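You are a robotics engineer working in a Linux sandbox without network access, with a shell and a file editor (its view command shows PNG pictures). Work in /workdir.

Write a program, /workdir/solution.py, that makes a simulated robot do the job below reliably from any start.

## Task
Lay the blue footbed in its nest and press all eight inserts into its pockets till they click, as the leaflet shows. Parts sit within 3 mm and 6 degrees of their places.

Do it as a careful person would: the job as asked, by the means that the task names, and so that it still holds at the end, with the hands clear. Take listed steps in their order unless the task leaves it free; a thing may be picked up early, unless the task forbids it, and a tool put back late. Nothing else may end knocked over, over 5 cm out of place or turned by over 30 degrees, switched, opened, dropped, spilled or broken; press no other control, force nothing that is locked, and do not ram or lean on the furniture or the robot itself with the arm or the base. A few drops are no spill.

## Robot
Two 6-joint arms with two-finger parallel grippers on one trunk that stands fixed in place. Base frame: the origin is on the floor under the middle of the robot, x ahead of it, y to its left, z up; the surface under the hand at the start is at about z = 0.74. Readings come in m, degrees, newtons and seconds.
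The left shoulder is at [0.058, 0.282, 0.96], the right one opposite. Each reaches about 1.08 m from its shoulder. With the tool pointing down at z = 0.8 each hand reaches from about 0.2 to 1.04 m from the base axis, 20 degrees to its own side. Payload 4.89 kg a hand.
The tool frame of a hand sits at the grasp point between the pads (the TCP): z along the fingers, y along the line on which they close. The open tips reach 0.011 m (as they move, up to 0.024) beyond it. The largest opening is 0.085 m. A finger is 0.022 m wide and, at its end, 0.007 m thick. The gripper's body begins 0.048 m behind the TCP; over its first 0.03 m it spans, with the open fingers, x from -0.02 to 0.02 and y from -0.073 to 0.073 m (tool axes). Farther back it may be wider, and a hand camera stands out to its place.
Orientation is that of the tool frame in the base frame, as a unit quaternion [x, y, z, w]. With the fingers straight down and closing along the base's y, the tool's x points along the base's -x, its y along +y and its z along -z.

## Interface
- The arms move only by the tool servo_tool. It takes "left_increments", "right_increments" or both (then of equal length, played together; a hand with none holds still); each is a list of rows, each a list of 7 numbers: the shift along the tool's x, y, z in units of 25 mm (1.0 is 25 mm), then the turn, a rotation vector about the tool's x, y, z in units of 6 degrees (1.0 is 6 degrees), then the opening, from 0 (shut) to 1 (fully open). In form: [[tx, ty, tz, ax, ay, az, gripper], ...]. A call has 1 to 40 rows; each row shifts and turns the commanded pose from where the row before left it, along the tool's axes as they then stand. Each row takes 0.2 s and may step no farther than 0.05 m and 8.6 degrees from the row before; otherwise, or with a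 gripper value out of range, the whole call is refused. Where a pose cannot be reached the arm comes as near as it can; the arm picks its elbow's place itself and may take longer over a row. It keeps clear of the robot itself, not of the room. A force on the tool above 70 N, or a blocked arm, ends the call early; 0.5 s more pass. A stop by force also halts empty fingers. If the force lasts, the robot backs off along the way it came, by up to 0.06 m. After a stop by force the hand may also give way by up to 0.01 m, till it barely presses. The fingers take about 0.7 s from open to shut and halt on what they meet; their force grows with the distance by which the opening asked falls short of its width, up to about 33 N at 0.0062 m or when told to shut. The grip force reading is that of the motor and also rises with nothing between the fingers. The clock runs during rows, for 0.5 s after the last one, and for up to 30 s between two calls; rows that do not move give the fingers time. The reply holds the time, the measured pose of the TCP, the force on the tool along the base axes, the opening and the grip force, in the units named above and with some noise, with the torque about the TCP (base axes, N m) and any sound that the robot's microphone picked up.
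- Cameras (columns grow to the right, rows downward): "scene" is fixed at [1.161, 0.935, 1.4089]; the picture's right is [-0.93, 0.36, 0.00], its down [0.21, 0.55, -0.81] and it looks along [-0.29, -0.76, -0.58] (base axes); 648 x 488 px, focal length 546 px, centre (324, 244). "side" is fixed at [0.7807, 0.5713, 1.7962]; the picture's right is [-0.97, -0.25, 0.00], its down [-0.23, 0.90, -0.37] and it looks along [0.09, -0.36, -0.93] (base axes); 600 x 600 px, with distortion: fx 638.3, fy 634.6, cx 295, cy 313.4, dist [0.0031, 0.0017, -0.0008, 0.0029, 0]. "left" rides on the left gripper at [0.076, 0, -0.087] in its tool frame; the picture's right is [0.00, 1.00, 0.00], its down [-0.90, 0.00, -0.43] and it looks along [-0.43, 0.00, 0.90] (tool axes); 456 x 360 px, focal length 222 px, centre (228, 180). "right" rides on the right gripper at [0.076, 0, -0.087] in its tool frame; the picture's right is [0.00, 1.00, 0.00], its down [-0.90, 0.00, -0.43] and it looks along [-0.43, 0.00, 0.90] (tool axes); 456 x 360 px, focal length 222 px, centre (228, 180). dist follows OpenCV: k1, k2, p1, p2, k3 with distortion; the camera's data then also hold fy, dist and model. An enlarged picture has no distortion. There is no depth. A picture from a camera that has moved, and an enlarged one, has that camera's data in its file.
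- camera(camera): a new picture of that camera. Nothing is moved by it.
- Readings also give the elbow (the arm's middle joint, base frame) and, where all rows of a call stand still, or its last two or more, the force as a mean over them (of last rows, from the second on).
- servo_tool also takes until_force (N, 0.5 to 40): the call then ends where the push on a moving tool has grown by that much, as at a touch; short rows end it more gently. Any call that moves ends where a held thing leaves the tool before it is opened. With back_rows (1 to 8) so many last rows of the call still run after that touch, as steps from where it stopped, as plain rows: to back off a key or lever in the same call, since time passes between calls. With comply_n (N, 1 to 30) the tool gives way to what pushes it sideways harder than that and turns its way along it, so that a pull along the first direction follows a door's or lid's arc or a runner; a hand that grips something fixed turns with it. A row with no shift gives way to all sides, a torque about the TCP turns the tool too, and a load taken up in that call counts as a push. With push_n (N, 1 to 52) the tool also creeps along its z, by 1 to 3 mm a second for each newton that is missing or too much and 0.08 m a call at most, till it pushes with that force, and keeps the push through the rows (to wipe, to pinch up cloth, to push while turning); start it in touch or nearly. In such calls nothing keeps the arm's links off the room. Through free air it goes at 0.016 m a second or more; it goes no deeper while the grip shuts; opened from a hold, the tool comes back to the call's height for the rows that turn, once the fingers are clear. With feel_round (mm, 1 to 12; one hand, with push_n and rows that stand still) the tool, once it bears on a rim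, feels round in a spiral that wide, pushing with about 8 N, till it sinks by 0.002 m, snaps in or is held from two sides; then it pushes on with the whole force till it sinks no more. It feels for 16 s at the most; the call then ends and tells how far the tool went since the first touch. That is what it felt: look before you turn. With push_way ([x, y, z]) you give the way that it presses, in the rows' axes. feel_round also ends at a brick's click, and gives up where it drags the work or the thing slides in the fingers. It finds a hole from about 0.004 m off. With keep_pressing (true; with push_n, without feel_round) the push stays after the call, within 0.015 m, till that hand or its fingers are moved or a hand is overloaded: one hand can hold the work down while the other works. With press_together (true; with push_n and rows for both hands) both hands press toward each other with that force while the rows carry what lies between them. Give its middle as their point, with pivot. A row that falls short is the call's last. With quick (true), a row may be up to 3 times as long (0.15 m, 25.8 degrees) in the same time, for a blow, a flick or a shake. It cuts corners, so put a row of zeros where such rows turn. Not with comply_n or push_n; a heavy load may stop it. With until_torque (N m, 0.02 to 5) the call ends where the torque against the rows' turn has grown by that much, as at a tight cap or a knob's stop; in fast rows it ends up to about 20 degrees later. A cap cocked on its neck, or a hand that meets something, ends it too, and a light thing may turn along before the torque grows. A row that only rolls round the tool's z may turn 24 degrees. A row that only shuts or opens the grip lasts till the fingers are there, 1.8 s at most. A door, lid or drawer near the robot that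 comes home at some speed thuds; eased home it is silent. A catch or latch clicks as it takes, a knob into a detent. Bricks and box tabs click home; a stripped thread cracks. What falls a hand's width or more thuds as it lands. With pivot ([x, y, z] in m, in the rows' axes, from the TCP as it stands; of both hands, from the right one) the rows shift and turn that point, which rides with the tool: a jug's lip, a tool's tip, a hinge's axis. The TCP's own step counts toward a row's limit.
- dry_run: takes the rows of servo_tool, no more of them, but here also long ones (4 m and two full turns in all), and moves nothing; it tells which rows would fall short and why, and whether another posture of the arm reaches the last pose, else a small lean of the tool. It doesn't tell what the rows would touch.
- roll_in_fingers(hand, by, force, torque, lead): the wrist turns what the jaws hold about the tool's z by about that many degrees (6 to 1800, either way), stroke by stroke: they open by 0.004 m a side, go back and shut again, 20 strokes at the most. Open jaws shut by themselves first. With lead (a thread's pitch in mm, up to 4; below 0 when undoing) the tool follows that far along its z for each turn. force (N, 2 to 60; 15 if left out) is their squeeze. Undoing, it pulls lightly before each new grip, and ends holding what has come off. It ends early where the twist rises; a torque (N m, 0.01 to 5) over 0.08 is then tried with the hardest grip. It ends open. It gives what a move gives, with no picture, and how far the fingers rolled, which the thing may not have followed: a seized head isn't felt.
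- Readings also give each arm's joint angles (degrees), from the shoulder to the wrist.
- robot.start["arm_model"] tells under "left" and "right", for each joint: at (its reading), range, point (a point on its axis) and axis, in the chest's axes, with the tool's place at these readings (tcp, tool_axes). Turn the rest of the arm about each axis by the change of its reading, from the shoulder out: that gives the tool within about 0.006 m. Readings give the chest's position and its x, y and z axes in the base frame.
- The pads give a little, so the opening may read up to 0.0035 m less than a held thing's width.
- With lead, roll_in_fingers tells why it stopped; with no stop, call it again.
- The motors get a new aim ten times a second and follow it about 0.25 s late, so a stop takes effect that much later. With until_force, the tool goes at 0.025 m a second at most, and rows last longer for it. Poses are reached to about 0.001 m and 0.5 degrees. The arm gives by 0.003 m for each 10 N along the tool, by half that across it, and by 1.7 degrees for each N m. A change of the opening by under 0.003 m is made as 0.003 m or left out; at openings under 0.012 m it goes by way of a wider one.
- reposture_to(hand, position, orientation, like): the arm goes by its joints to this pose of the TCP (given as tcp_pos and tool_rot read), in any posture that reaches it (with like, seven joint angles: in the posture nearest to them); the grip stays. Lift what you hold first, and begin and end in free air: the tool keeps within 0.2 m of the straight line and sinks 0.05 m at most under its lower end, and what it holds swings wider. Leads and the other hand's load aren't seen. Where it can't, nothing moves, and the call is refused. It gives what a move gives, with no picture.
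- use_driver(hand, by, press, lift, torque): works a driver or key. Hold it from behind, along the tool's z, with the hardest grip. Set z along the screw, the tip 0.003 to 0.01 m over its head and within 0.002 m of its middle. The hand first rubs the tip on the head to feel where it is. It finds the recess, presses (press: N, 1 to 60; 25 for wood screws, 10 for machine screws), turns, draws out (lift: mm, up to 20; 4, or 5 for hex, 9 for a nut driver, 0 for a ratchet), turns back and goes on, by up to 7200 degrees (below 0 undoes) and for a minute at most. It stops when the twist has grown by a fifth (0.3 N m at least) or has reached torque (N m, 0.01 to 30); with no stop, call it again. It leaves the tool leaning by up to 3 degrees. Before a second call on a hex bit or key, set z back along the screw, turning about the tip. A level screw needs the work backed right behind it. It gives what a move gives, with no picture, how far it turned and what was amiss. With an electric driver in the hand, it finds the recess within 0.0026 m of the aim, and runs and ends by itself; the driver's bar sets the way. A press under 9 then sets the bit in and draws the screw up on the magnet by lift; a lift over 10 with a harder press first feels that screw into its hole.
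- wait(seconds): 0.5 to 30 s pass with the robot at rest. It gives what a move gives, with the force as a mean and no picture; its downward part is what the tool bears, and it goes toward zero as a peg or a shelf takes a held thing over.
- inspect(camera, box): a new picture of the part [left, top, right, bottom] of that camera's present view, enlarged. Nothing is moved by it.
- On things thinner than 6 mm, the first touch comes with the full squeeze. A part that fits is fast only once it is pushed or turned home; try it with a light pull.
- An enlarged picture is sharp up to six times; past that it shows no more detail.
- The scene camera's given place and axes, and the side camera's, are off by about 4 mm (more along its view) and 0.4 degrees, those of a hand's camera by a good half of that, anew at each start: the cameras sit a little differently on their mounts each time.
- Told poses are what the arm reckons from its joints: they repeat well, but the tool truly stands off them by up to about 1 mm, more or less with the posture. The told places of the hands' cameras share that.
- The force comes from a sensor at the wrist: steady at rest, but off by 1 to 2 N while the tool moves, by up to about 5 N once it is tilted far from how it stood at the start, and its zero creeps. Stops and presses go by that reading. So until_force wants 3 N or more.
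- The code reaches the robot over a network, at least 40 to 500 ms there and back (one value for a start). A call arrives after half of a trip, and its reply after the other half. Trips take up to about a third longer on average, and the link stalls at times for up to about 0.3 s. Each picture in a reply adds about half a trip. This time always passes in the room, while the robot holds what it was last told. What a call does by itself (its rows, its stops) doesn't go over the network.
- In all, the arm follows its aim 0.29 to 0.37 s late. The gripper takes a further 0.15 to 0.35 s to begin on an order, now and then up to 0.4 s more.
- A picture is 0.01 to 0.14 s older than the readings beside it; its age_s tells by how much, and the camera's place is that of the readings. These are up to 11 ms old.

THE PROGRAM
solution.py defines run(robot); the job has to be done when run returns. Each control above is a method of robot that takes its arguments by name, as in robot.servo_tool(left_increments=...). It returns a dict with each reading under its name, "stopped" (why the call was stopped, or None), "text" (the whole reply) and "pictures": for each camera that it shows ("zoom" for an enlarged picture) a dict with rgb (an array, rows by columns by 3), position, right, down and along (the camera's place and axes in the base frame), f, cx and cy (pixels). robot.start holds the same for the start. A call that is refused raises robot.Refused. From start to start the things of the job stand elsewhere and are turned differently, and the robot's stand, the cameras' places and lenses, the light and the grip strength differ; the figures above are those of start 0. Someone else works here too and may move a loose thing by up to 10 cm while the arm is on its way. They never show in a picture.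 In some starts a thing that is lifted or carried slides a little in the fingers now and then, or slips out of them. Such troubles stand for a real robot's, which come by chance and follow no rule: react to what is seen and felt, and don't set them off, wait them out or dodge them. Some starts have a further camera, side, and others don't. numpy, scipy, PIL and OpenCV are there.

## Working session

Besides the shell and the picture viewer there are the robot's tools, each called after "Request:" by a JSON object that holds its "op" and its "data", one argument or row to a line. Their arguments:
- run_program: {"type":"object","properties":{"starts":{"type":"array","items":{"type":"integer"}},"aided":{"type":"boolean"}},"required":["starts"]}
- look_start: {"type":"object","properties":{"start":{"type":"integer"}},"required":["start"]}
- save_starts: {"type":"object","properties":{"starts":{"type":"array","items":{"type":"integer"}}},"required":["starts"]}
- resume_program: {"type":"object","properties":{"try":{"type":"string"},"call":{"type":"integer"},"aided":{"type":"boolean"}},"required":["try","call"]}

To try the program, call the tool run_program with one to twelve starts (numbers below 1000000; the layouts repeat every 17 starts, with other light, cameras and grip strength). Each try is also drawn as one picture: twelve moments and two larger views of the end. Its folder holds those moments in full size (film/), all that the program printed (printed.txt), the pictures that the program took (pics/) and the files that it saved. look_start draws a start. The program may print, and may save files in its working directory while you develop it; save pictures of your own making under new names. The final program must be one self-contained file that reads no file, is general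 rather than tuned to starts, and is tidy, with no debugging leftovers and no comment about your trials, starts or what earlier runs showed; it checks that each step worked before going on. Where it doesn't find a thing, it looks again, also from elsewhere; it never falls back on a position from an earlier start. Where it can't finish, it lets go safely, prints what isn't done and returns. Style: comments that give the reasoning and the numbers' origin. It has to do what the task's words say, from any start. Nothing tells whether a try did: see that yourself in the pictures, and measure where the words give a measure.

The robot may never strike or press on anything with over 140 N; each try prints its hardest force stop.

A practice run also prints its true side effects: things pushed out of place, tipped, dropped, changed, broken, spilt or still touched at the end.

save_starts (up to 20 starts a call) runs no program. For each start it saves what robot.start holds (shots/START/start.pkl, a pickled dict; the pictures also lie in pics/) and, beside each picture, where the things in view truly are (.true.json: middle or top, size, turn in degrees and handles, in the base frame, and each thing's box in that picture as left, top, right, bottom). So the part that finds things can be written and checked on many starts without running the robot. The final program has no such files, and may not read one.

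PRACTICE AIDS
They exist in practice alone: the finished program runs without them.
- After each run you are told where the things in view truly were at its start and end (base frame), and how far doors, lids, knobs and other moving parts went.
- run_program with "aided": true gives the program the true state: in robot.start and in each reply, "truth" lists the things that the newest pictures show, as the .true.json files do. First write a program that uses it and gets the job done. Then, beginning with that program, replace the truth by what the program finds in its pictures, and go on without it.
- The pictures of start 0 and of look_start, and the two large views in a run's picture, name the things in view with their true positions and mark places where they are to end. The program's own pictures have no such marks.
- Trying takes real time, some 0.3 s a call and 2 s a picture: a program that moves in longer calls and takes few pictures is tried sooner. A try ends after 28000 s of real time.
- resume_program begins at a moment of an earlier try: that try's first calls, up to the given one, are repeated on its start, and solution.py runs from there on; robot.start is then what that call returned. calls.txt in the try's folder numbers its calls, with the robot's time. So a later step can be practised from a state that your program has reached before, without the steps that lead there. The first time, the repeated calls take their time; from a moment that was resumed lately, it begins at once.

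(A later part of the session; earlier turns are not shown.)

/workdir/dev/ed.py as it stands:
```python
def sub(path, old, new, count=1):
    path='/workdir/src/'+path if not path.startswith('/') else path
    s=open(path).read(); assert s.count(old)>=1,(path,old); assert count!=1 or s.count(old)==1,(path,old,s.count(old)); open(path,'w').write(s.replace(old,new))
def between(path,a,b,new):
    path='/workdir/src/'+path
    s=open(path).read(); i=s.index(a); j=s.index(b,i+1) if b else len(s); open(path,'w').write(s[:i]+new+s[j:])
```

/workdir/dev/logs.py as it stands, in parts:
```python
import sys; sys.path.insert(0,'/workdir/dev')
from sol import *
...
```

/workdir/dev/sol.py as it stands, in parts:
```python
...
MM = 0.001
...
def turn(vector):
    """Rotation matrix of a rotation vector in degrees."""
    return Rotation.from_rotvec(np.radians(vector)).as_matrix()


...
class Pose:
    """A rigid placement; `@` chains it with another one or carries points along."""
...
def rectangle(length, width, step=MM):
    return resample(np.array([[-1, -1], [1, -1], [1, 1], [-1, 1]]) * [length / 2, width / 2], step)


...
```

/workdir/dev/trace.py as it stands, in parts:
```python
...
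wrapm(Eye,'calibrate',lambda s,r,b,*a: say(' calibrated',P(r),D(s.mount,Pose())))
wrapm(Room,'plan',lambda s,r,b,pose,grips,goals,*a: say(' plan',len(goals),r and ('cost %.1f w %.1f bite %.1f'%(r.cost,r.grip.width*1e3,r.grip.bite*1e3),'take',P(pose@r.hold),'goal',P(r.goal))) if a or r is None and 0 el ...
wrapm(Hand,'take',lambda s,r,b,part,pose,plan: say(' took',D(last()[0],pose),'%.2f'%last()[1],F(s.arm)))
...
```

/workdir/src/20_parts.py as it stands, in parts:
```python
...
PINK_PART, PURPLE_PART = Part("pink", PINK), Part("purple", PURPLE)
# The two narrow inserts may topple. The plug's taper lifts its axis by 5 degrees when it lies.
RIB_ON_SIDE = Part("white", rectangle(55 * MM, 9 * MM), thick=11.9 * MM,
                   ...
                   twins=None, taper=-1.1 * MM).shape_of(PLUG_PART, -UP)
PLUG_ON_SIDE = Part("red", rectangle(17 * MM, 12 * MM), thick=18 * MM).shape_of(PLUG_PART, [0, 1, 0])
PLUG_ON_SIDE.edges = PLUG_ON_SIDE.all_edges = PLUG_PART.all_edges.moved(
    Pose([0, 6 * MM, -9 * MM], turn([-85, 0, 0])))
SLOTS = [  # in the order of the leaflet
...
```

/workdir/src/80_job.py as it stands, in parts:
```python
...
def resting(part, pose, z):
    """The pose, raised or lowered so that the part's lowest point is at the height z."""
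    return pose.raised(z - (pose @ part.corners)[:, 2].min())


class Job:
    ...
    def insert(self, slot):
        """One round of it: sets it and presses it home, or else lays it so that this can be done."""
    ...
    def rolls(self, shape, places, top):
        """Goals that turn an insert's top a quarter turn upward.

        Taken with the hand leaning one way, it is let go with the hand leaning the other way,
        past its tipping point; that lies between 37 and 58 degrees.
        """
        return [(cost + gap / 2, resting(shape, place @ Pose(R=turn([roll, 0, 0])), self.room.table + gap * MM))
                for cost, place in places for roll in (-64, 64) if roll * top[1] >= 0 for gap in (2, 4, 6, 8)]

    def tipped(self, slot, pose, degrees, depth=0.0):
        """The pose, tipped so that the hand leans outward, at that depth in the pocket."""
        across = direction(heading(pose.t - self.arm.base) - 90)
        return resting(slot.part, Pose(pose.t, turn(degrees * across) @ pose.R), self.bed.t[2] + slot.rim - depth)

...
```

```bash
cd /workdir; cat > /tmp/e.py <<'E'
import sys; sys.path.insert(0,'/workdir/dev')
from ed import *
sub('20_parts.py',"# The two narrow inserts may topple. The plug's taper lifts its axis by 5 degrees when it lies.","# The two narrow inserts may topple.")
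sub('20_parts.py','turn([-85, 0, 0])','turn([-90, 0, 0])')
sub('20_parts.py','rectangle(17 * MM, 12 * MM), thick=18','rectangle(17.5 * MM, 12 * MM), thick=18')
between('80_job.py','''        Taken with the hand leaning one way, it is let go''','    def tipped(','''        Taken with the hand leaning one way, it is let go with the hand leaning the other way,
        past its tipping point: about 35 degrees from its side, 55 degrees from a face.
        """
        angles = top[1] * np.array([64, 52]) if top[1] else [-64, 64]
        return [(cost + (gap + 64 - abs(angle)) / 2,
                 resting(shape, place @ Pose(R=turn([angle, 0, 0])), self.room.table + gap * MM))
                for cost, place in places for angle in angles for gap in (2, 4, 6, 8)]

''')
sub('/workdir/dev/trace.py',"if a or r is None and 0 else None)","if a and len(goals)>8 else None)")
E
python3 /tmp/e.py; dev/build.sh dev/trace.py dev/drop.py; grep -E "DROPPED|SETBACK|exact [^b]|top" runs/023_start12[34]/trace.txt | grep -v "test drop" | cut -d/ -f2- | cut -c5-150
```

```text
start123/trace.txt:[32 v12] DROPPED blue footbed [1.02, 0.489, 0.756] tilt 11
start123/trace.txt:[62 v23]  exact orange (656.8 98.4 756.7 y-0.0 t0.1) RING_PART  0.96
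start123/trace.txt:[70 v24] DROPPED heel ring [0.817, 0.239, 0.765] tilt 0
start123/trace.txt:[83 v30]  exact orange (817.4 239.4 770.4 y0.0 t0.2) RING_PART  0.93
start123/trace.txt:[109 v37]  exact red (732.9 169.0 754.4 y-9.9 t35.4) PLUG_PART  0.91
start123/trace.txt:[117 v38] DROPPED heel plug [0.834, 0.239, 0.764] tilt 90
start123/trace.txt:[129 v44]  exact red (835.3 239.0 774.1 y-138.5 t6.7) PLUG_ON_SIDE  0.89
start123/trace.txt:[129 v44]  top [0. 1. 0.] [ 0.65 -0.75 -0.08]
start123/trace.txt:[137 v45] DROPPED heel plug [0.784, 0.294, 0.758] tilt 0
start123/trace.txt:[149 v51]  exact red (783.4 294.9 764.9 y-0.0 t2.0) PLUG_PART  0.87
start123/trace.txt:[171 v57]  exact white (683.6 266.3 747.7 y121.3 t2.1) RIB_PART  0.90
start123/trace.txt:[179 v58] DROPPED arch rib [0.86, 0.295, 0.765] tilt 0
start123/trace.txt:[191 v64]  exact white (860.3 296.1 770.1 y57.3 t0.1) RIB_PART top 0.98
start123/trace.txt:[210 v67] DROPPED arch rib [0.896, 0.301, 0.76] tilt 0
start123/trace.txt:[222 v73]  exact white (570.1 128.5 754.7 y7.9 t19.1) RIB_PART  0.94
start123/trace.txt:[224 v74] !! SETBACK it is no longer where it was seen
start123/trace.txt:[236 v80]  exact white (573.5 209.1 747.9 y38.7 t2.0) RIB_PART  0.94
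start123/trace.txt:[243 v81]    text: stopped in row 4 (left hand): the held thing left the tool; the commanded pose is now the measured one
start123/trace.txt:[243 v81] !! SETBACK the move was cut short (stopped in row 4 (left hand): the held thing left the tool; the commanded pose is 
start123/trace.txt:[255 v87]  exact white (611.0 222.1 748.0 y39.2 t2.2) RIB_PART  0.91
start123/trace.txt:[277 v93]  exact yellow (741.4 83.8 756.9 y-141.1 t0.7) YELLOW_PART  0.95
start123/trace.txt:[285 v94] DROPPED yellow ball cushion [0.749, 0.106, 0.752] tilt 0
start123/trace.txt:[297 v100]  exact yellow (749.6 106.7 757.0 y-138.9 t0.8) YELLOW_PART  0.93
start123/trace.txt:[319 v106]  exact green (722.3 -21.8 757.1 y-128.3 t0.5) GREEN_PART  0.95
start123/trace.txt:[327 v107] DROPPED green ball cushion [0.819, 0.177, 0.765] tilt 18
start123/trace.txt:[337 v112]  exact green (846.0 236.0 759.8 y-135.1 t3.8) GREEN_PART top 0.74
start123/trace.txt:[342 v115]  exact green (820.3 176.2 768.6 y-136.4 t17.1) GREEN_PART  0.90
start123/trace.txt:[364 v121]  exact pink (792.9 33.1 756.3 y-143.9 t0.4) PINK_PART  0.95
start123/trace.txt:[372 v122] DROPPED pink toe cushion [0.787, 0.077, 0.752] tilt 0
start123/trace.txt:[384 v128]  exact pink (787.8 77.7 756.8 y-141.0 t0.6) PINK_PART  0.95
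start123/trace.txt:[406 v134]  exact purple (680.8 23.6 757.7 y-130.0 t0.6) PURPLE_PART  0.96
start123/trace.txt:[414 v135] DROPPED purple toe cushion [0.732, 0.095, 0.752] tilt 0
start123/trace.txt:[426 v141]  exact purple (732.2 96.0 757.8 y-133.2 t0.3) PURPLE_PART  0.93
start124/trace.txt:[62 v22]  exact orange (664.9 -32.7 756.2 y0.0 t0.3) RING_PART  0.89
start124/trace.txt:[70 v23] DROPPED heel ring [0.743, 0.149, 0.744] tilt 0
start124/trace.txt:[82 v29]  exact orange (742.9 148.3 749.0 y0.0 t0.4) RING_PART  0.82
start124/trace.txt:[104 v35]  exact red (725.0 28.4 760.0 y0.0 t1.1) PLUG_PART  0.87
start124/trace.txt:[112 v36] DROPPED heel plug [0.728, 0.039, 0.754] tilt 0
start124/trace.txt:[124 v42]  exact red (728.3 38.6 758.9 y0.0 t0.1) PLUG_PART  0.88
start124/trace.txt:[146 v48]  exact white (623.1 7.2 755.4 y42.0 t1.6) RIB_PART  0.91
start124/trace.txt:[154 v49] DROPPED arch rib [0.646, 0.03, 0.752] tilt 0
start124/trace.txt:[166 v55]  exact white (646.1 29.7 755.5 y52.8 t1.5) RIB_PART  0.94
start124/trace.txt:[191 v62]  exact white (680.0 99.9 754.3 y134.2 t14.6) RIB_PART  0.94
start124/trace.txt:[199 v63] DROPPED arch rib [0.716, 0.122, 0.744] tilt 0
start124/trace.txt:[211 v69]  exact white (715.8 122.4 747.8 y131.6 t2.7) RIB_PART  0.95
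start124/trace.txt:[233 v75]  exact yellow (769.2 -40.0 756.1 y-120.3 t1.1) YELLOW_PART  0.94
start124/trace.txt:[241 v76] DROPPED yellow ball cushion [0.797, 0.002, 0.752] tilt 0
start124/trace.txt:[253 v82]  exact yellow (796.9 1.8 756.8 y-100.8 t0.9) YELLOW_PART  0.90
start124/trace.txt:[275 v88]  exact green (792.9 -169.9 754.2 y174.6 t12.2) GREEN_PART  0.87
start124/trace.txt:[283 v89] DROPPED green ball cushion [0.738, 0.001, 0.752] tilt 0
start124/trace.txt:[293 v94]  exact green (737.4 0.4 756.6 y174.4 t0.1) GREEN_PART  0.92
start124/trace.txt:[315 v100]  exact pink (822.3 -87.3 756.3 y88.7 t0.9) PINK_PART  0.93
start124/trace.txt:[323 v101] DROPPED pink toe cushion [0.829, -0.078, 0.752] tilt 0
start124/trace.txt:[335 v107]  exact pink (828.9 -78.5 755.9 y83.4 t1.4) PINK_PART  0.93
start124/trace.txt:[358 v113]  exact purple (715.2 -83.5 757.1 y-129.9 t0.3) PURPLE_PART  0.92
start124/trace.txt:[366 v114] DROPPED purple toe cushion [0.832, 0.035, 0.745] tilt 0
start124/trace.txt:[378 v120]  exact purple (831.8 34.8 749.4 y-68.9 t1.1) PURPLE_PART  0.95
```

Request:
{"op": "run_program", "data": {
  "starts": [121,122,125,126,130,120],
  "aided": true
}}

```text
start 121: the program ran to its end; ended at 2041 s after 755 calls; force stops 0; side effects: none; picture: runs/024_start121/film.png
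truly, at the start (base frame, m): footbed nest middle [0.892, 0.221, 0.751], turned 166.0 degrees; blue footbed middle [1.107, 0.361, 0.76], turned -53.0 degrees; heel ring middle [0.864, -0.01, 0.744], turned -38.0 degrees; arch rib middle [0.664, 0.123, 0.744], turned -159.0 degrees; arch rib middle [0.612, 0.036, 0.75], turned -77.0 degrees; green ball cushion middle [0.819, -0.144, 0.75], turned -84.0 degrees; yellow ball cushion middle [0.8, -0.05, 0.752], turned -35.0 degrees; purple toe cushion middle [0.716, -0.083, 0.752], turned -130.0 degrees; pink toe cushion middle [0.731, 0.048, 0.752], turned -167.0 degrees; heel plug middle [0.893, -0.053, 0.746], turned -86.0 degrees; yellow cloth middle [0.621, -0.237, 0.756], its own corners [[0.586, -0.209, 0.759], [0.526, -0.306, 0.741], [0.622, -0.171, 0.751], [0.695, -0.212, 0.745]], 23% lying open; cushion board middle [0.73, -0.037, 0.744], turned -135.0 degrees
truly, at the end (base frame, m): footbed nest middle [0.892, 0.221, 0.751], turned 166.0 degrees; blue footbed middle [0.893, 0.222, 0.756], turned 166.0 degrees; heel ring middle [0.986, 0.188, 0.76], turned -22.0 degrees; arch rib middle [0.93, 0.22, 0.76], turned 166.0 degrees; arch rib middle [0.925, 0.202, 0.76], turned -13.0 degrees; green ball cushion middle [0.844, 0.21, 0.76], turned 166.0 degrees; yellow ball cushion middle [0.851, 0.257, 0.76], turned 166.0 degrees; purple toe cushion middle [0.789, 0.223, 0.76], turned 167.0 degrees; pink toe cushion middle [0.799, 0.266, 0.76], turned 167.0 degrees; heel plug middle [0.986, 0.188, 0.761], turned 60.0 degrees; cushion board middle [0.73, -0.037, 0.744], turned -135.0 degrees; yellow cloth middle [0.621, -0.237, 0.756], its own corners [[0.586, -0.209, 0.759], [0.526, -0.306, 0.741], [0.622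, -0.171, 0.751], [0.695, -0.212, 0.745]], 23% lying open
To press in the heel plug: there is no way to take it.
To press in the heel plug: there is no way to take it.
To press in the heel plug: there is no way to take it.
To press in the heel plug: there is no way to take it.
To press in the heel plug: there is no way to take it.
To press in the heel plug: there is no way to take it.
To press in the heel plug: there is no way to take it.
To press in the heel plug: there is no way to take it.
To press in the heel plug: there is no way to take it.
To press in the heel plug: there is no way to take it.
To press in the heel plug: there is no way to take it.
To press in the heel plug: there is no way to take it.
To press in the second arch rib: it can't be found.
The footbed lies in its nest with all eight inserts clicked home.

start 122: the program ran to its end; ended at 2024 s after 839 calls; force stops 0; side effects: fb plug on the floor; picture: runs/024_start122/film.png
truly, at the start (base frame, m): footbed nest middle [0.906, 0.204, 0.751], turned 117.0 degrees; blue footbed middle [1.122, 0.411, 0.76], turned -17.0 degrees; heel ring middle [0.733, 0.035, 0.752], turned -115.0 degrees; arch rib middle [0.713, 0.135, 0.75], turned -108.0 degrees; arch rib middle [0.658, 0.043, 0.752], turned -138.0 degrees; green ball cushion middle [0.802, -0.099, 0.752], turned -127.0 degrees; yellow ball cushion middle [0.849, 0.043, 0.751], turned 59.0 degrees; purple toe cushion middle [0.751, -0.048, 0.752], turned -130.0 degrees; pink toe cushion middle [0.863, -0.038, 0.752], turned -144.0 degrees; heel plug middle [0.795, 0.076, 0.754], turned 126.0 degrees; yellow cloth middle [0.656, -0.202, 0.756], its own corners [[0.622, -0.174, 0.759], [0.561, -0.271, 0.741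], [0.658, -0.136, 0.751], [0.731, -0.177, 0.745]], 23% lying open; cushion board middle [0.766, -0.002, 0.744], turned -135.0 degrees
truly, at the end (base frame, m): footbed nest middle [0.906, 0.204, 0.751], turned 117.0 degrees; blue footbed middle [0.907, 0.205, 0.756], turned 117.0 degrees; heel ring middle [0.942, 0.113, 0.76], turned -103.0 degrees; arch rib middle [0.713, 0.135, 0.75], turned -109.0 degrees; arch rib middle [0.658, 0.043, 0.752], turned -138.0 degrees; green ball cushion middle [0.802, -0.099, 0.752], turned -127.0 degrees; yellow ball cushion middle [0.849, 0.043, 0.751], turned 59.0 degrees; purple toe cushion middle [0.751, -0.048, 0.752], turned -130.0 degrees; pink toe cushion middle [0.863, -0.038, 0.752], turned -144.0 degrees; heel plug middle [0.046, -0.491, 0.006], turned -93.0 degrees; cushion board middle [0.766, -0.002, 0.744], turned -135.0 degrees
To press in the heel plug: the move was cut short (stopped in row 8 (left hand): the held thing left the tool; the commanded pose is now the measured one).
To press in the heel plug: it can't be found.
To press in the heel plug: it can't be found.
To press in the heel plug: it can't be found.
To press in the heel plug: it can't be found.
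To press in the heel plug: it can't be found.
To press in the heel plug: it can't be found.
To press in the heel plug: it can't be found.
To press in the heel plug: it can't be found.
To press in the heel plug: it can't be found.
To press in the heel plug: it can't be found.
Could not press in the heel plug. Inserts not pressed in: heel plug, first arch rib, second arch rib, yellow ball cushion, green ball cushion, pink toe cushion, purple toe cushion.

start 125: the program ran to its end; ended at 946 s after 427 calls; force stops 0; side effects: none; picture: runs/024_start125/film.png
truly, at the start (base frame, m): footbed nest middle [0.879, 0.219, 0.751], turned -79.0 degrees; blue footbed middle [1.091, 0.361, 0.76], turned -52.0 degrees; heel ring middle [0.665, -0.033, 0.752], turned -135.0 degrees; arch rib middle [0.616, 0.121, 0.744], turned 16.0 degrees; arch rib middle [0.623, 0.008, 0.752], turned -138.0 degrees; green ball cushion middle [0.785, -0.164, 0.752], turned 138.0 degrees; yellow ball cushion middle [0.862, -0.06, 0.752], turned -57.0 degrees; purple toe cushion middle [0.716, -0.083, 0.752], turned -130.0 degrees; pink toe cushion middle [0.802, -0.086, 0.752], turned 47.0 degrees; heel plug middle [0.765, 0.072, 0.746], turned 28.0 degrees; yellow cloth middle [0.621, -0.237, 0.756], its own corners [[0.586, -0.209, 0.759], [0.526, -0.306, 0.741], [0.622, -0.171, 0.751], [0.695, -0.212, 0.745]], 23% lying open; cushion board middle [0.73, -0.037, 0.744], turned -135.0 degrees
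truly, at the end (base frame, m): footbed nest middle [0.879, 0.219, 0.751], turned -79.0 degrees; blue footbed middle [0.879, 0.219, 0.756], turned -79.0 degrees; heel ring middle [0.871, 0.317, 0.76], turned -109.0 degrees; arch rib middle [0.884, 0.256, 0.76], turned -79.0 degrees; arch rib middle [0.865, 0.253, 0.76], turned -79.0 degrees; green ball cushion middle [0.91, 0.179, 0.76], turned -80.0 degrees; yellow ball cushion middle [0.864, 0.166, 0.76], turned -79.0 degrees; purple toe cushion middle [0.921, 0.123, 0.76], turned -79.0 degrees; pink toe cushion middle [0.877, 0.115, 0.76], turned -79.0 degrees; heel plug middle [0.871, 0.317, 0.761], turned 52.0 degrees; cushion board middle [0.731, -0.037, 0.744], turned -135.0 degrees; yellow cloth middle [0.621, -0.237, 0.756], its own corners [[0.586, -0.209, 0.759], [0.526, -0.306, 0.741], [0.622, -0.171, 0.751], [0.695, -0.212, 0.745]], 23% lying open
To lay the footbed in its nest: it is no longer where it was seen.
To press in the yellow ball cushion: it isn't down in its pocket.
The footbed lies in its nest with all eight inserts clicked home.

start 126: the program ran to its end; ended at 1269 s after 556 calls; force stops 0; side effects: none; picture: runs/024_start126/film.png
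truly, at the start (base frame, m): footbed nest middle [0.842, 0.279, 0.751], turned -35.0 degrees; blue footbed middle [1.068, 0.487, 0.76], turned -16.0 degrees; heel ring middle [0.629, 0.074, 0.752], turned -135.0 degrees; arch rib middle [0.698, 0.236, 0.744], turned -29.0 degrees; arch rib middle [0.588, 0.114, 0.752], turned -138.0 degrees; green ball cushion middle [0.731, -0.028, 0.752], turned -127.0 degrees; yellow ball cushion middle [0.741, 0.083, 0.752], turned -141.0 degrees; purple toe cushion middle [0.68, 0.023, 0.752], turned -130.0 degrees; pink toe cushion middle [0.694, 0.156, 0.752], turned -169.0 degrees; heel plug middle [0.783, 0.132, 0.746], turned 61.0 degrees; yellow cloth middle [0.585, -0.131, 0.756], its own corners [[0.551, -0.103, 0.759], [0.491, -0.2, 0.741], [0.587, -0.065, 0.751], [0.66, -0.106, 0.745]], 23% lying open; cushion board middle [0.695, 0.069, 0.744], turned -135.0 degrees
truly, at the end (base frame, m): footbed nest middle [0.842, 0.279, 0.751], turned -35.0 degrees; blue footbed middle [0.843, 0.279, 0.756], turned -35.0 degrees; heel ring middle [0.768, 0.344, 0.76], turned -107.0 degrees; arch rib middle [0.809, 0.294, 0.76], turned -35.0 degrees; arch rib middle [0.82, 0.31, 0.76], turned -34.0 degrees; green ball cushion middle [0.893, 0.273, 0.76], turned -35.0 degrees; yellow ball cushion middle [0.869, 0.232, 0.76], turned -34.0 degrees; purple toe cushion middle [0.94, 0.241, 0.76], turned -35.0 degrees; pink toe cushion middle [0.914, 0.205, 0.76], turned -34.0 degrees; heel plug middle [0.768, 0.344, 0.761], turned 72.0 degrees; cushion board middle [0.695, 0.069, 0.744], turned -135.0 degrees; yellow cloth middle [0.585, -0.131, 0.756], its own corners [[0.551, -0.103, 0.759], [0.491, -0.2, 0.741], [0.587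, -0.065, 0.751], [0.66, -0.106, 0.745]], 23% lying open
To press in the heel ring: it is no longer where it was seen.
To press in the first arch rib: it didn't click.
To press in the first arch rib: it didn't click.
The footbed lies in its nest with all eight inserts clicked home.

start 130: the program ran to its end; ended at 1326 s after 550 calls; force stops 0; side effects: none; picture: runs/024_start130/film.png
truly, at the start (base frame, m): footbed nest middle [0.877, 0.236, 0.751], turned 139.0 degrees; blue footbed middle [1.108, 0.376, 0.76], turned -59.0 degrees; heel ring middle [0.665, -0.033, 0.752], turned -135.0 degrees; arch rib middle [0.758, 0.159, 0.744], turned -113.0 degrees; arch rib middle [0.623, 0.008, 0.752], turned -138.0 degrees; green ball cushion middle [0.791, -0.124, 0.752], turned 108.0 degrees; yellow ball cushion middle [0.757, -0.011, 0.752], turned 52.0 degrees; purple toe cushion middle [0.716, -0.083, 0.752], turned -130.0 degrees; pink toe cushion middle [0.855, -0.039, 0.752], turned -160.0 degrees; heel plug middle [0.708, 0.019, 0.754], turned -35.0 degrees; yellow cloth middle [0.621, -0.237, 0.756], its own corners [[0.586, -0.209, 0.759], [0.526, -0.306, 0.741], [0.622, -0.171, 0.751], [0.695, -0.212, 0.745]], 23% lying open; cushion board middle [0.73, -0.037, 0.744], turned -135.0 degrees
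truly, at the end (base frame, m): footbed nest middle [0.877, 0.236, 0.751], turned 139.0 degrees; blue footbed middle [0.879, 0.236, 0.756], turned 139.0 degrees; heel ring middle [0.946, 0.164, 0.76], turned -117.0 degrees; arch rib middle [0.898, 0.203, 0.76], turned -41.0 degrees; arch rib middle [0.911, 0.218, 0.76], turned -41.0 degrees; green ball cushion middle [0.83, 0.248, 0.76], turned 139.0 degrees; yellow ball cushion middle [0.858, 0.286, 0.76], turned 139.0 degrees; purple toe cushion middle [0.787, 0.285, 0.76], turned 138.0 degrees; pink toe cushion middle [0.816, 0.318, 0.76], turned 139.0 degrees; heel plug middle [0.946, 0.164, 0.761], turned 56.0 degrees; cushion board middle [0.731, -0.038, 0.744], turned -135.0 degrees; yellow cloth middle [0.621, -0.237, 0.756], its own corners [[0.586, -0.209, 0.759], [0.526, -0.306, 0.741], [0.622, -0.171, 0.751], [0.695, -0.212, 0.745]], 23% lying open
To press in the heel plug: a finger met something on the way down.
To press in the heel plug: it is no longer where it was seen.
To press in the green ball cushion: it slipped out of the fingers.
The footbed lies in its nest with all eight inserts clicked home.

start 120: the program ran to its end; ended at 1363 s after 473 calls; force stops 0; side effects: none; picture: runs/024_start120/film.png
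truly, at the start (base frame, m): footbed nest middle [0.778, 0.281, 0.751], turned 140.0 degrees; blue footbed middle [1.079, 0.482, 0.76], turned -68.0 degrees; heel ring middle [0.646, 0.1, 0.752], turned -156.0 degrees; arch rib middle [0.644, 0.214, 0.75], turned 124.0 degrees; arch rib middle [0.588, 0.114, 0.752], turned -138.0 degrees; green ball cushion middle [0.733, -0.039, 0.752], turned -37.0 degrees; yellow ball cushion middle [0.744, 0.109, 0.752], turned 14.0 degrees; purple toe cushion middle [0.68, 0.023, 0.752], turned -130.0 degrees; pink toe cushion middle [0.818, 0.06, 0.752], turned 45.0 degrees; heel plug middle [0.779, 0.02, 0.754], turned -173.0 degrees; yellow cloth middle [0.585, -0.131, 0.756], its own corners [[0.551, -0.103, 0.759], [0.491, -0.2, 0.741], [0.587, -0.065, 0.751], [0.66, -0.106, 0.745]], 23% lying open; cushion board middle [0.695, 0.069, 0.744], turned -135.0 degrees
truly, at the end (base frame, m): footbed nest middle [0.767, 0.367, 0.751], turned 140.0 degrees; blue footbed middle [0.768, 0.367, 0.756], turned 140.0 degrees; heel ring middle [0.835, 0.295, 0.76], turned -135.0 degrees; arch rib middle [0.644, 0.214, 0.75], turned 124.0 degrees; arch rib middle [0.588, 0.114, 0.752], turned -138.0 degrees; green ball cushion middle [0.733, -0.039, 0.752], turned -37.0 degrees; yellow ball cushion middle [0.744, 0.109, 0.752], turned 15.0 degrees; purple toe cushion middle [0.68, 0.023, 0.752], turned -130.0 degrees; pink toe cushion middle [0.818, 0.06, 0.752], turned 45.0 degrees; heel plug middle [0.799, 0.127, 0.746], turned -79.0 degrees; cushion board middle [0.695, 0.069, 0.744], turned -135.0 degrees; yellow cloth middle [0.585, -0.131, 0.756], its own corners [[0.551, -0.103, 0.759], [0.491, -0.2, 0.741], [0.587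, -0.065, 0.751], [0.66, -0.106, 0.745]], 23% lying open
To find the nest: the views of the nest don't agree.
Could not press in the heel plug. Inserts not pressed in: heel plug, first arch rib, second arch rib, yellow ball cushion, green ball cushion, pink toe cushion, purple toe cushion.
```

```bash
cd /workdir; f(){ echo; echo $1; sed -n "/$2/,\$p" runs/024_start$1/trace.txt | grep -vE "==|levelled|in nest|exact blue|test drop|astray" | head -$3 | cut -c1-175; }; f 122 "heel plug" 42; f 120 "heel plug" 60
```

```text
122
[87 v29]  exact red (796.0 75.1 761.1 y-0.0 t1.1) PLUG_PART  0.87
[87 v29]  plan 144 ('cost 3.4 w 18.0 bite 4.5', 'take', '(795.3 75.5 780.8 y-30.0 t8.0)', 'goal', '(942.8 112.7 775.8 y-2.4 t0.0)')
[91 v30]   feel 4 False d(-0.63 0.11 -0.22 | 0.2 0.1 -0.1) F[0.1, 0.3, -0.2] op 28.4 gf 0.0
[92 v30]   jaws 13.0 F[0.3, 0.3, -0.2] op 17.1 gf 12.9 d(-0.63 0.01 -0.22 | 0.2 0.1 -0.1)
[93 v30]  took d(-0.94 0.07 -0.01 | -0.0 0.0 0.0) 0.86 F[0.4, 0.3, -0.4] op 17.1 gf 12.7
[95 v30] DROPPED heel plug [0.854, 0.08, 0.746] tilt 180
[107 v36]  exact red (854.5 79.7 752.9 y0.0 t0.5) PLUG_ON_TOP  0.89
[107 v36]  top [-0. -0. -1.] [ 0. -0. -1.]
[107 v36]  plan 480 ('cost 14.5 w 15.8 bite 4.5', 'take', '(852.9 73.7 773.3 y-105.0 t32.0)', 'goal', '(800.0 140.0 760.1 y0.0 t64.0)')
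[111 v37]   feel 4 False d(0.05 -0.37 -0.05 | -0.1 -0.2 -0.1) F[0.1, 1.8, 0.8] op 26.1 gf 0.0
[112 v37]   jaws 10.8 F[-0.1, 1.6, 0.8] op 17.1 gf 25.7 d(0.05 -0.27 0.05 | -0.1 -0.2 -0.1)
[113 v37]  took d(-0.72 0.36 -0.02 | -0.0 0.0 -0.0) 0.66 F[-0.4, 2.3, 0.5] op 17.1 gf 25.1
[115 v37] DROPPED heel plug [0.856, 0.103, 0.746] tilt 180
[127 v43]  exact red (856.4 101.9 753.4 y0.0 t0.7) PLUG_ON_TOP  0.91
[127 v43]  top [-0. -0. -1.] [ 0. -0. -1.]
[127 v43]  plan 480 ('cost 11.1 w 15.8 bite 4.5', 'take', '(854.8 107.9 773.3 y-75.0 t32.0)', 'goal', '(800.0 140.0 760.1 y0.0 t64.0)')
[131 v44]   feel 4 False d(0.13 0.33 -0.95 | -0.1 0.3 -0.0) F[-0.7, -0.4, -0.3] op 25.5 gf 0.0
[132 v44]   jaws 10.8 F[-0.4, -0.1, 0.3] op 17.1 gf 24.2 d(0.13 0.43 -0.65 | -0.1 0.3 -0.0)
[133 v44]  took d(-1.19 0.31 -0.01 | -0.0 -0.0 0.0) 0.97 F[-0.6, -0.2, -1.0] op 17.1 gf 23.9
[136 v44]   feel 3.0 False d(-0.21 -0.06 0.25 | -0.1 -0.1 0.1) F[0.4, 2.5, 1.2] op 17.1 gf 23.6
[136 v44]   lowered short 0.23 pre [-0.41 -0.16 -0.05] goal (800.0 140.0 759.1 y0.0 t64.0)
[137 v44]   jaws 20.8 F[0.2, 2.4, 1.4] op 21.2 gf 0.1 d(-0.11 -0.06 0.35 | -0.1 -0.1 0.1)
[143 v47]  exact red (800.2 152.5 753.2 y0.0 t0.5) PLUG_ON_TOP  0.89
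[143 v47]  top [-0. -0. -1.] [ 0. -0. -1.]
[143 v47]  plan 480 ('cost 10.5 w 15.8 bite 4.5', 'take', '(798.6 158.5 773.3 y-75.0 t32.0)', 'goal', '(800.0 160.0 760.1 y0.0 t64.0)')
[147 v48]   feel 4 False d(0.11 -0.46 -0.45 | 0.0 0.1 0.1) F[-0.3, 0.4, -0.3] op 25.5 gf 0.1
[148 v48]   jaws 10.8 F[-0.7, 0.4, 0.1] op 17.1 gf 23.4 d(0.11 -0.36 -0.45 | 0.0 0.1 0.1)
[149 v48]  took d(-1.12 0.38 -0.02 | -0.0 -0.0 0.0) 0.94 F[-0.5, 0.7, -1.4] op 17.1 gf 23.2
[152 v48]   feel 3.0 False d(-0.02 -0.24 -0.86 | -0.1 0.0 0.0) F[0.4, 1.9, 0.5] op 17.1 gf 23.3
[152 v48]   lowered short -0.90 pre [-0.32 -0.24 -0.16] goal (800.0 160.0 759.1 y0.0 t64.0)
[153 v48]   jaws 20.8 F[0.7, 1.7, 0.5] op 21.2 gf 0.1 d(-0.02 -0.24 -0.76 | -0.1 0.0 0.0)
[159 v51]  exact red (799.7 171.5 753.4 y0.0 t0.6) PLUG_ON_TOP  0.88
[159 v51]  top [-0. -0. -1.] [ 0. -0. -1.]
[159 v51]  plan 480 ('cost 10.5 w 15.8 bite 4.5', 'take', '(798.1 177.5 773.3 y-75.0 t32.0)', 'goal', '(800.0 180.0 760.1 y0.0 t64.0)')
[163 v52]   feel 4 False d(-0.12 -0.40 0.25 | 0.0 0.1 0.0) F[-0.6, 0.8, -0.6] op 25.5 gf 0.0
[164 v52]   jaws 10.8 F[-0.3, 0.7, -0.8] op 17.1 gf 23.2 d(-0.12 -0.40 0.35 | 0.0 0.1 0.0)
[165 v52]  took d(-0.90 0.74 -0.02 | -0.0 -0.0 0.0) 0.95 F[-0.6, 0.0, -1.1] op 17.1 gf 23.7
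[168 v52]   feel 3.0 False d(-0.31 0.27 -0.43 | -0.2 -0.2 0.1) F[0.1, 2.5, 0.7] op 17.1 gf 23.5
[168 v52]   lowered short -0.49 pre [-0.51  0.17 -0.53] goal (800.0 180.0 759.1 y0.0 t64.0)
[169 v52]   jaws 20.8 F[0.3, 2.5, 0.9] op 20.9 gf 0.1 d(-0.31 0.27 -0.43 | -0.2 -0.2 0.1)
[175 v55]  exact red (802.7 193.9 753.4 y0.0 t0.6) PLUG_ON_TOP  0.89
[175 v55]  top [-0. -0. -1.] [ 0. -0. -1.]

120
[144 v50]  exact red (779.4 20.1 758.4 y0.0 t0.9) PLUG_PART  0.84
[144 v50]  plan 144 ('cost 2.2 w 18.0 bite 4.5', 'take', '(779.4 20.1 778.9 y-180.0 t0.0)', 'goal', '(835.4 295.5 774.0 y19.8 t0.0)')
[148 v51]   feel 4 False d(-0.03 0.19 -0.01 | -0.1 0.1 0.1) F[0.4, 0.0, 1.2] op 28.1 gf 0.0
[149 v51]   jaws 13.0 F[0.3, 0.2, 1.0] op 17.5 gf 8.8 d(-0.03 0.19 0.09 | -0.1 0.1 0.1)
[150 v51]  took d(-0.48 0.07 -0.00 | -0.0 0.0 -0.0) 0.77 F[0.5, -0.3, -0.6] op 17.5 gf 9.1
[152 v51] DROPPED heel plug [0.783, 0.091, 0.754] tilt 180
[164 v57]  exact red (783.7 90.7 759.1 y-0.0 t0.2) PLUG_ON_TOP  0.94
[164 v57]  top [-0. -0. -1.] [-0. -0. -1.]
[164 v57]  plan 480 ('cost 14.7 w 15.8 bite 4.5', 'take', '(785.3 84.7 779.5 y-75.0 t32.0)', 'goal', '(800.0 140.0 758.3 y-0.0 t64.0)')
[168 v58]   feel 4 False d(0.44 -0.03 0.36 | -0.1 -0.1 -0.1) F[0.0, -2.0, -1.1] op 26.1 gf 0.1
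[169 v58]   jaws 10.8 F[0.2, -1.9, -0.6] op 17.2 gf 15.0 d(0.44 -0.13 0.36 | 0.0 -0.2 -0.0)
[170 v58]  took d(-0.70 0.33 -0.03 | -0.0 -0.0 0.0) 0.84 F[-0.1, -2.1, -1.4] op 17.2 gf 15.5
[172 v58] DROPPED heel plug [0.804, 0.093, 0.749] tilt 90
[184 v64]  exact red (804.3 93.6 757.8 y-38.8 t3.9) PLUG_ON_SIDE  0.96
[184 v64]  top [0. 1. 0.] [ 0.63  0.78 -0.  ]
[184 v64]  plan 480 None
[184 v64]  plan 60 ('cost 9.3 w 12.0 bite 8.0', 'take', '(805.8 92.4 773.7 y141.2 t12.0)', 'goal', '(800.0 140.0 757.0 y-38.8 t0.0)')
[188 v65]   feel 4 False d(-0.08 0.50 -0.23 | -0.1 -0.1 0.0) F[-0.4, -0.3, 0.2] op 22.4 gf 0.0
[189 v65]   jaws 7.0 F[-0.2, -0.4, 0.1] op 11.9 gf 10.8 d(-0.08 0.60 -0.23 | -0.1 -0.1 0.0)
[190 v65]  took d(0.04 -0.00 0.01 | -0.0 0.0 0.0) 0.96 F[-0.2, -0.6, -0.6] op 11.9 gf 10.5
[193 v65]   feel 3.0 True d(0.10 -0.04 0.41 | -0.0 0.0 0.0) F[-0.5, -0.4, 0.7] op 11.9 gf 10.9
[193 v65]   lowered short 0.41 pre [-0.6   0.76 -0.29] goal (800.0 140.0 756.0 y-38.8 t0.0)
[194 v65]   jaws 17.0 F[-0.4, -0.7, 0.1] op 17.2 gf 0.0 d(0.10 -0.04 0.06 | -0.0 0.0 0.0)
[200 v68]  exact red (799.4 141.7 757.0 y-39.2 t6.5) PLUG_ON_SIDE  0.98
[200 v68]  not level
[200 v68]  top [0. 1. 0.] [0.63 0.77 0.  ]
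[200 v68]  plan 480 ('cost 11.2 w 17.5 bite 12.0', 'take', '(802.1 147.4 769.9 y-133.2 t32.6)', 'goal', '(800.0 140.0 758.2 y-39.2 t64.0)')
[204 v69]   feel 4 False d(-0.72 -0.30 -0.36 | 0.1 0.1 0.1) F[-0.1, 1.6, 0.1] op 27.1 gf 0.0
[205 v69]   jaws 12.5 F[-0.3, 1.4, 0.4] op 17.2 gf 10.9 d(-0.72 -0.30 -0.26 | 0.1 0.1 0.1)
[206 v69]  took d(-0.93 -0.09 -0.00 | 0.0 -0.0 -0.1) 0.73 F[-0.3, 1.5, -0.3] op 17.2 gf 11.4
[209 v69]   feel 3.0 False d(0.22 -0.47 -0.27 | 0.0 0.1 0.1) F[0.6, -1.4, 0.7] op 17.2 gf 11.0
[209 v69]   lowered short -0.28 pre [-0.58 -0.47 -0.37] goal (800.0 140.0 757.2 y-39.2 t64.0)
[210 v69]   jaws 22.5 F[1.1, -1.1, 1.1] op 22.4 gf 0.1 d(0.22 -0.47 -0.27 | 0.0 0.1 0.1)
[216 v72]  exact red (801.8 142.7 751.3 y-0.0 t0.3) PLUG_PART  0.88
[216 v72]  plan 144 ('cost 2.2 w 18.0 bite 4.5', 'take', '(801.8 142.7 770.9 y30.0 t0.0)', 'goal', '(836.9 295.9 774.0 y4.7 t0.0)')
[220 v73]   feel 4 False d(0.37 -0.34 0.59 | 0.1 -0.1 -0.2) F[-0.4, -0.4, 0.2] op 28.4 gf 0.1
[221 v73]   jaws 13.0 F[-0.3, -0.3, 1.7] op 17.5 gf 10.1 d(0.37 -0.34 0.49 | -0.5 -0.1 -0.2)
[222 v73]  took d(-0.18 -0.39 0.00 | 0.0 -0.0 0.0) 0.87 F[0.5, -0.2, 0.3] op 17.5 gf 10.5
[224 v73] DROPPED heel plug [0.81, 0.134, 0.746] tilt 180
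[236 v79]  exact red (810.4 133.0 751.1 y-0.0 t0.1) PLUG_ON_TOP  0.93
[236 v79]  top [-0. -0. -1.] [ 0. -0. -1.]
[236 v79]  plan 480 ('cost 10.5 w 15.8 bite 4.5', 'take', '(808.8 127.0 771.5 y-105.0 t32.0)', 'goal', '(800.0 140.0 758.3 y-0.0 t64.0)')
[240 v80]   feel 4 False d(0.02 -0.83 -0.65 | 0.1 -0.2 -0.3) F[0.7, -2.0, 0.1] op 26.4 gf 0.0
[241 v80]   jaws 10.8 F[0.9, -1.9, -0.1] op 17.5 gf 15.1 d(0.02 -0.83 -0.55 | 0.1 -0.2 -0.3)
[242 v80]  took d(-0.08 0.80 -0.02 | -0.0 0.0 -0.0) 0.93 F[0.4, -1.4, -0.3] op 17.5 gf 15.0
[245 v80]   feel 3.0 False d(0.10 0.81 -0.40 | -0.0 0.1 0.0) F[0.1, 1.8, 2.1] op 17.5 gf 15.2
[245 v80]   lowered short -0.39 pre [-0.6  -0.39 -0.4 ] goal (800.0 140.0 757.3 y-0.0 t64.0)
[246 v80]   jaws 20.8 F[0.0, 1.3, 1.7] op 20.5 gf 0.1 d(0.10 0.71 -0.30 | -0.1 0.0 0.1)
[252 v83]  exact red (799.5 128.2 750.7 y-0.0 t0.1) PLUG_ON_TOP  0.93
[252 v83]  top [-0. -0. -1.] [-0. -0. -1.]
[252 v83]  plan 480 ('cost 10.5 w 15.8 bite 4.5', 'take', '(797.8 122.2 771.5 y-105.0 t32.0)', 'goal', '(800.0 140.0 758.3 y-0.0 t64.0)')
[256 v84]   feel 4 False d(-0.07 0.34 -0.74 | -0.2 0.1 0.1) F[0.8, -1.7, 0.1] op 25.7 gf 0.1
[257 v84]   jaws 10.8 F[0.8, -1.9, 0.5] op 17.5 gf 14.8 d(-0.07 0.34 -0.64 | -0.2 -0.1 0.0)
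[258 v84]  took d(-0.85 0.72 -0.02 | -0.0 0.0 -0.0) 0.93 F[0.6, -1.1, -0.1] op 17.5 gf 14.1
[261 v84]   feel 3.0 False d(0.36 0.44 -0.31 | -0.1 0.2 0.1) F[-0.3, 1.6, 2.2] op 17.5 gf 14.7
[261 v84]   lowered short -0.29 pre [ 0.26  0.64 -0.41] goal (800.0 140.0 757.3 y-0.0 t64.0)
[262 v84]   jaws 20.8 F[0.3, 1.6, 2.2] op 21.1 gf 0.1 d(0.36 0.44 -0.31 | -0.1 0.2 0.1)
[268 v87]  exact red (800.5 128.0 750.8 y-0.0 t0.1) PLUG_ON_TOP  0.94
[268 v87]  top [-0. -0. -1.] [ 0. -0. -1.]
[268 v87]  plan 480 ('cost 10.5 w 15.8 bite 4.5', 'take', '(798.8 122.1 771.5 y-105.0 t32.0)', 'goal', '(800.0 140.0 758.3 y-0.0 t64.0)')
```

```bash
cd /workdir; f(){ echo; echo $1; sed -n "/$2/,\$p" runs/024_start$1/trace.txt | grep -vE "==|levelled|in nest|exact blue|test drop|astray|feel 4|jaws" | head -$3 | cut -c1-175; }; f 121 "heel plug" 45
```

```text
121
[117 v38]  exact red (893.7 -52.6 752.8 y0.0 t0.6) PLUG_PART  0.93
[117 v38]  plan 144 ('cost 4.6 w 18.0 bite 4.5', 'take', '(891.9 -52.7 772.3 y-180.0 t16.0)', 'goal', '(984.4 188.1 774.9 y16.3 t0.0)')
[123 v39]  took d(0.27 0.48 -0.00 | -0.0 0.0 0.0) 0.93 F[-0.8, -0.8, -0.5] op 17.6 gf 10.5
[125 v39] DROPPED heel plug [0.931, -0.032, 0.749] tilt 90
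[137 v45]  exact red (983.6 188.4 766.2 y0.4 t3.7) PLUG_PART top 0.74
[142 v48]  exact red (1060.7 -17.2 753.9 y0.0 t0.0) PLUG_PART  0.00
[149 v52]  exact red (931.1 -31.7 757.9 y-176.6 t3.7) PLUG_ON_SIDE  0.83
[149 v52]  top [0. 1. 0.] [ 0.06 -1.    0.  ]
[149 v52]  plan 480 None
[149 v52]  plan 60 None
[149 v52] !! SETBACK there is no way to take it
[159 v57]  exact red (931.5 -31.5 758.7 y-177.1 t3.4) PLUG_ON_SIDE  0.95
[159 v57]  top [0. 1. 0.] [ 0.05 -1.    0.  ]
[159 v57]  plan 480 None
[159 v57]  plan 60 None
[159 v57] !! SETBACK there is no way to take it
[169 v62]  exact red (932.1 -31.2 758.7 y-177.0 t4.0) PLUG_ON_SIDE  0.96
[169 v62]  top [0. 1. 0.] [ 0.05 -1.    0.  ]
[169 v62]  plan 480 None
[169 v62]  plan 60 None
[169 v62] !! SETBACK there is no way to take it
[179 v67]  exact red (930.3 -31.5 758.4 y-176.8 t5.0) PLUG_ON_SIDE  0.94
[179 v67]  top [0. 1. 0.] [ 0.05 -1.    0.  ]
[179 v67]  plan 480 None
[179 v67]  plan 60 None
[179 v67] !! SETBACK there is no way to take it
[189 v72]  exact red (930.5 -31.4 758.2 y-177.2 t4.0) PLUG_ON_SIDE  0.95
[189 v72]  top [0. 1. 0.] [ 0.05 -1.    0.  ]
[189 v72]  plan 480 None
[189 v72]  plan 60 None
[189 v72] !! SETBACK there is no way to take it
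[199 v77]  exact red (931.7 -31.3 758.5 y-177.1 t3.1) PLUG_ON_SIDE  0.96
[199 v77]  top [0. 1. 0.] [ 0.05 -1.    0.  ]
[199 v77]  plan 480 None
[199 v77]  plan 60 None
[199 v77] !! SETBACK there is no way to take it
[209 v82]  exact red (932.1 -31.4 758.0 y-176.8 t3.7) PLUG_ON_SIDE  0.92
[209 v82]  top [0. 1. 0.] [ 0.05 -1.    0.  ]
[209 v82]  plan 480 None
[209 v82]  plan 60 None
[209 v82] !! SETBACK there is no way to take it
[219 v87]  exact red (930.9 -31.8 758.3 y-177.3 t3.3) PLUG_ON_SIDE  0.95
[219 v87]  top [0. 1. 0.] [ 0.05 -1.    0.  ]
[219 v87]  plan 480 None
[219 v87]  plan 60 None
```

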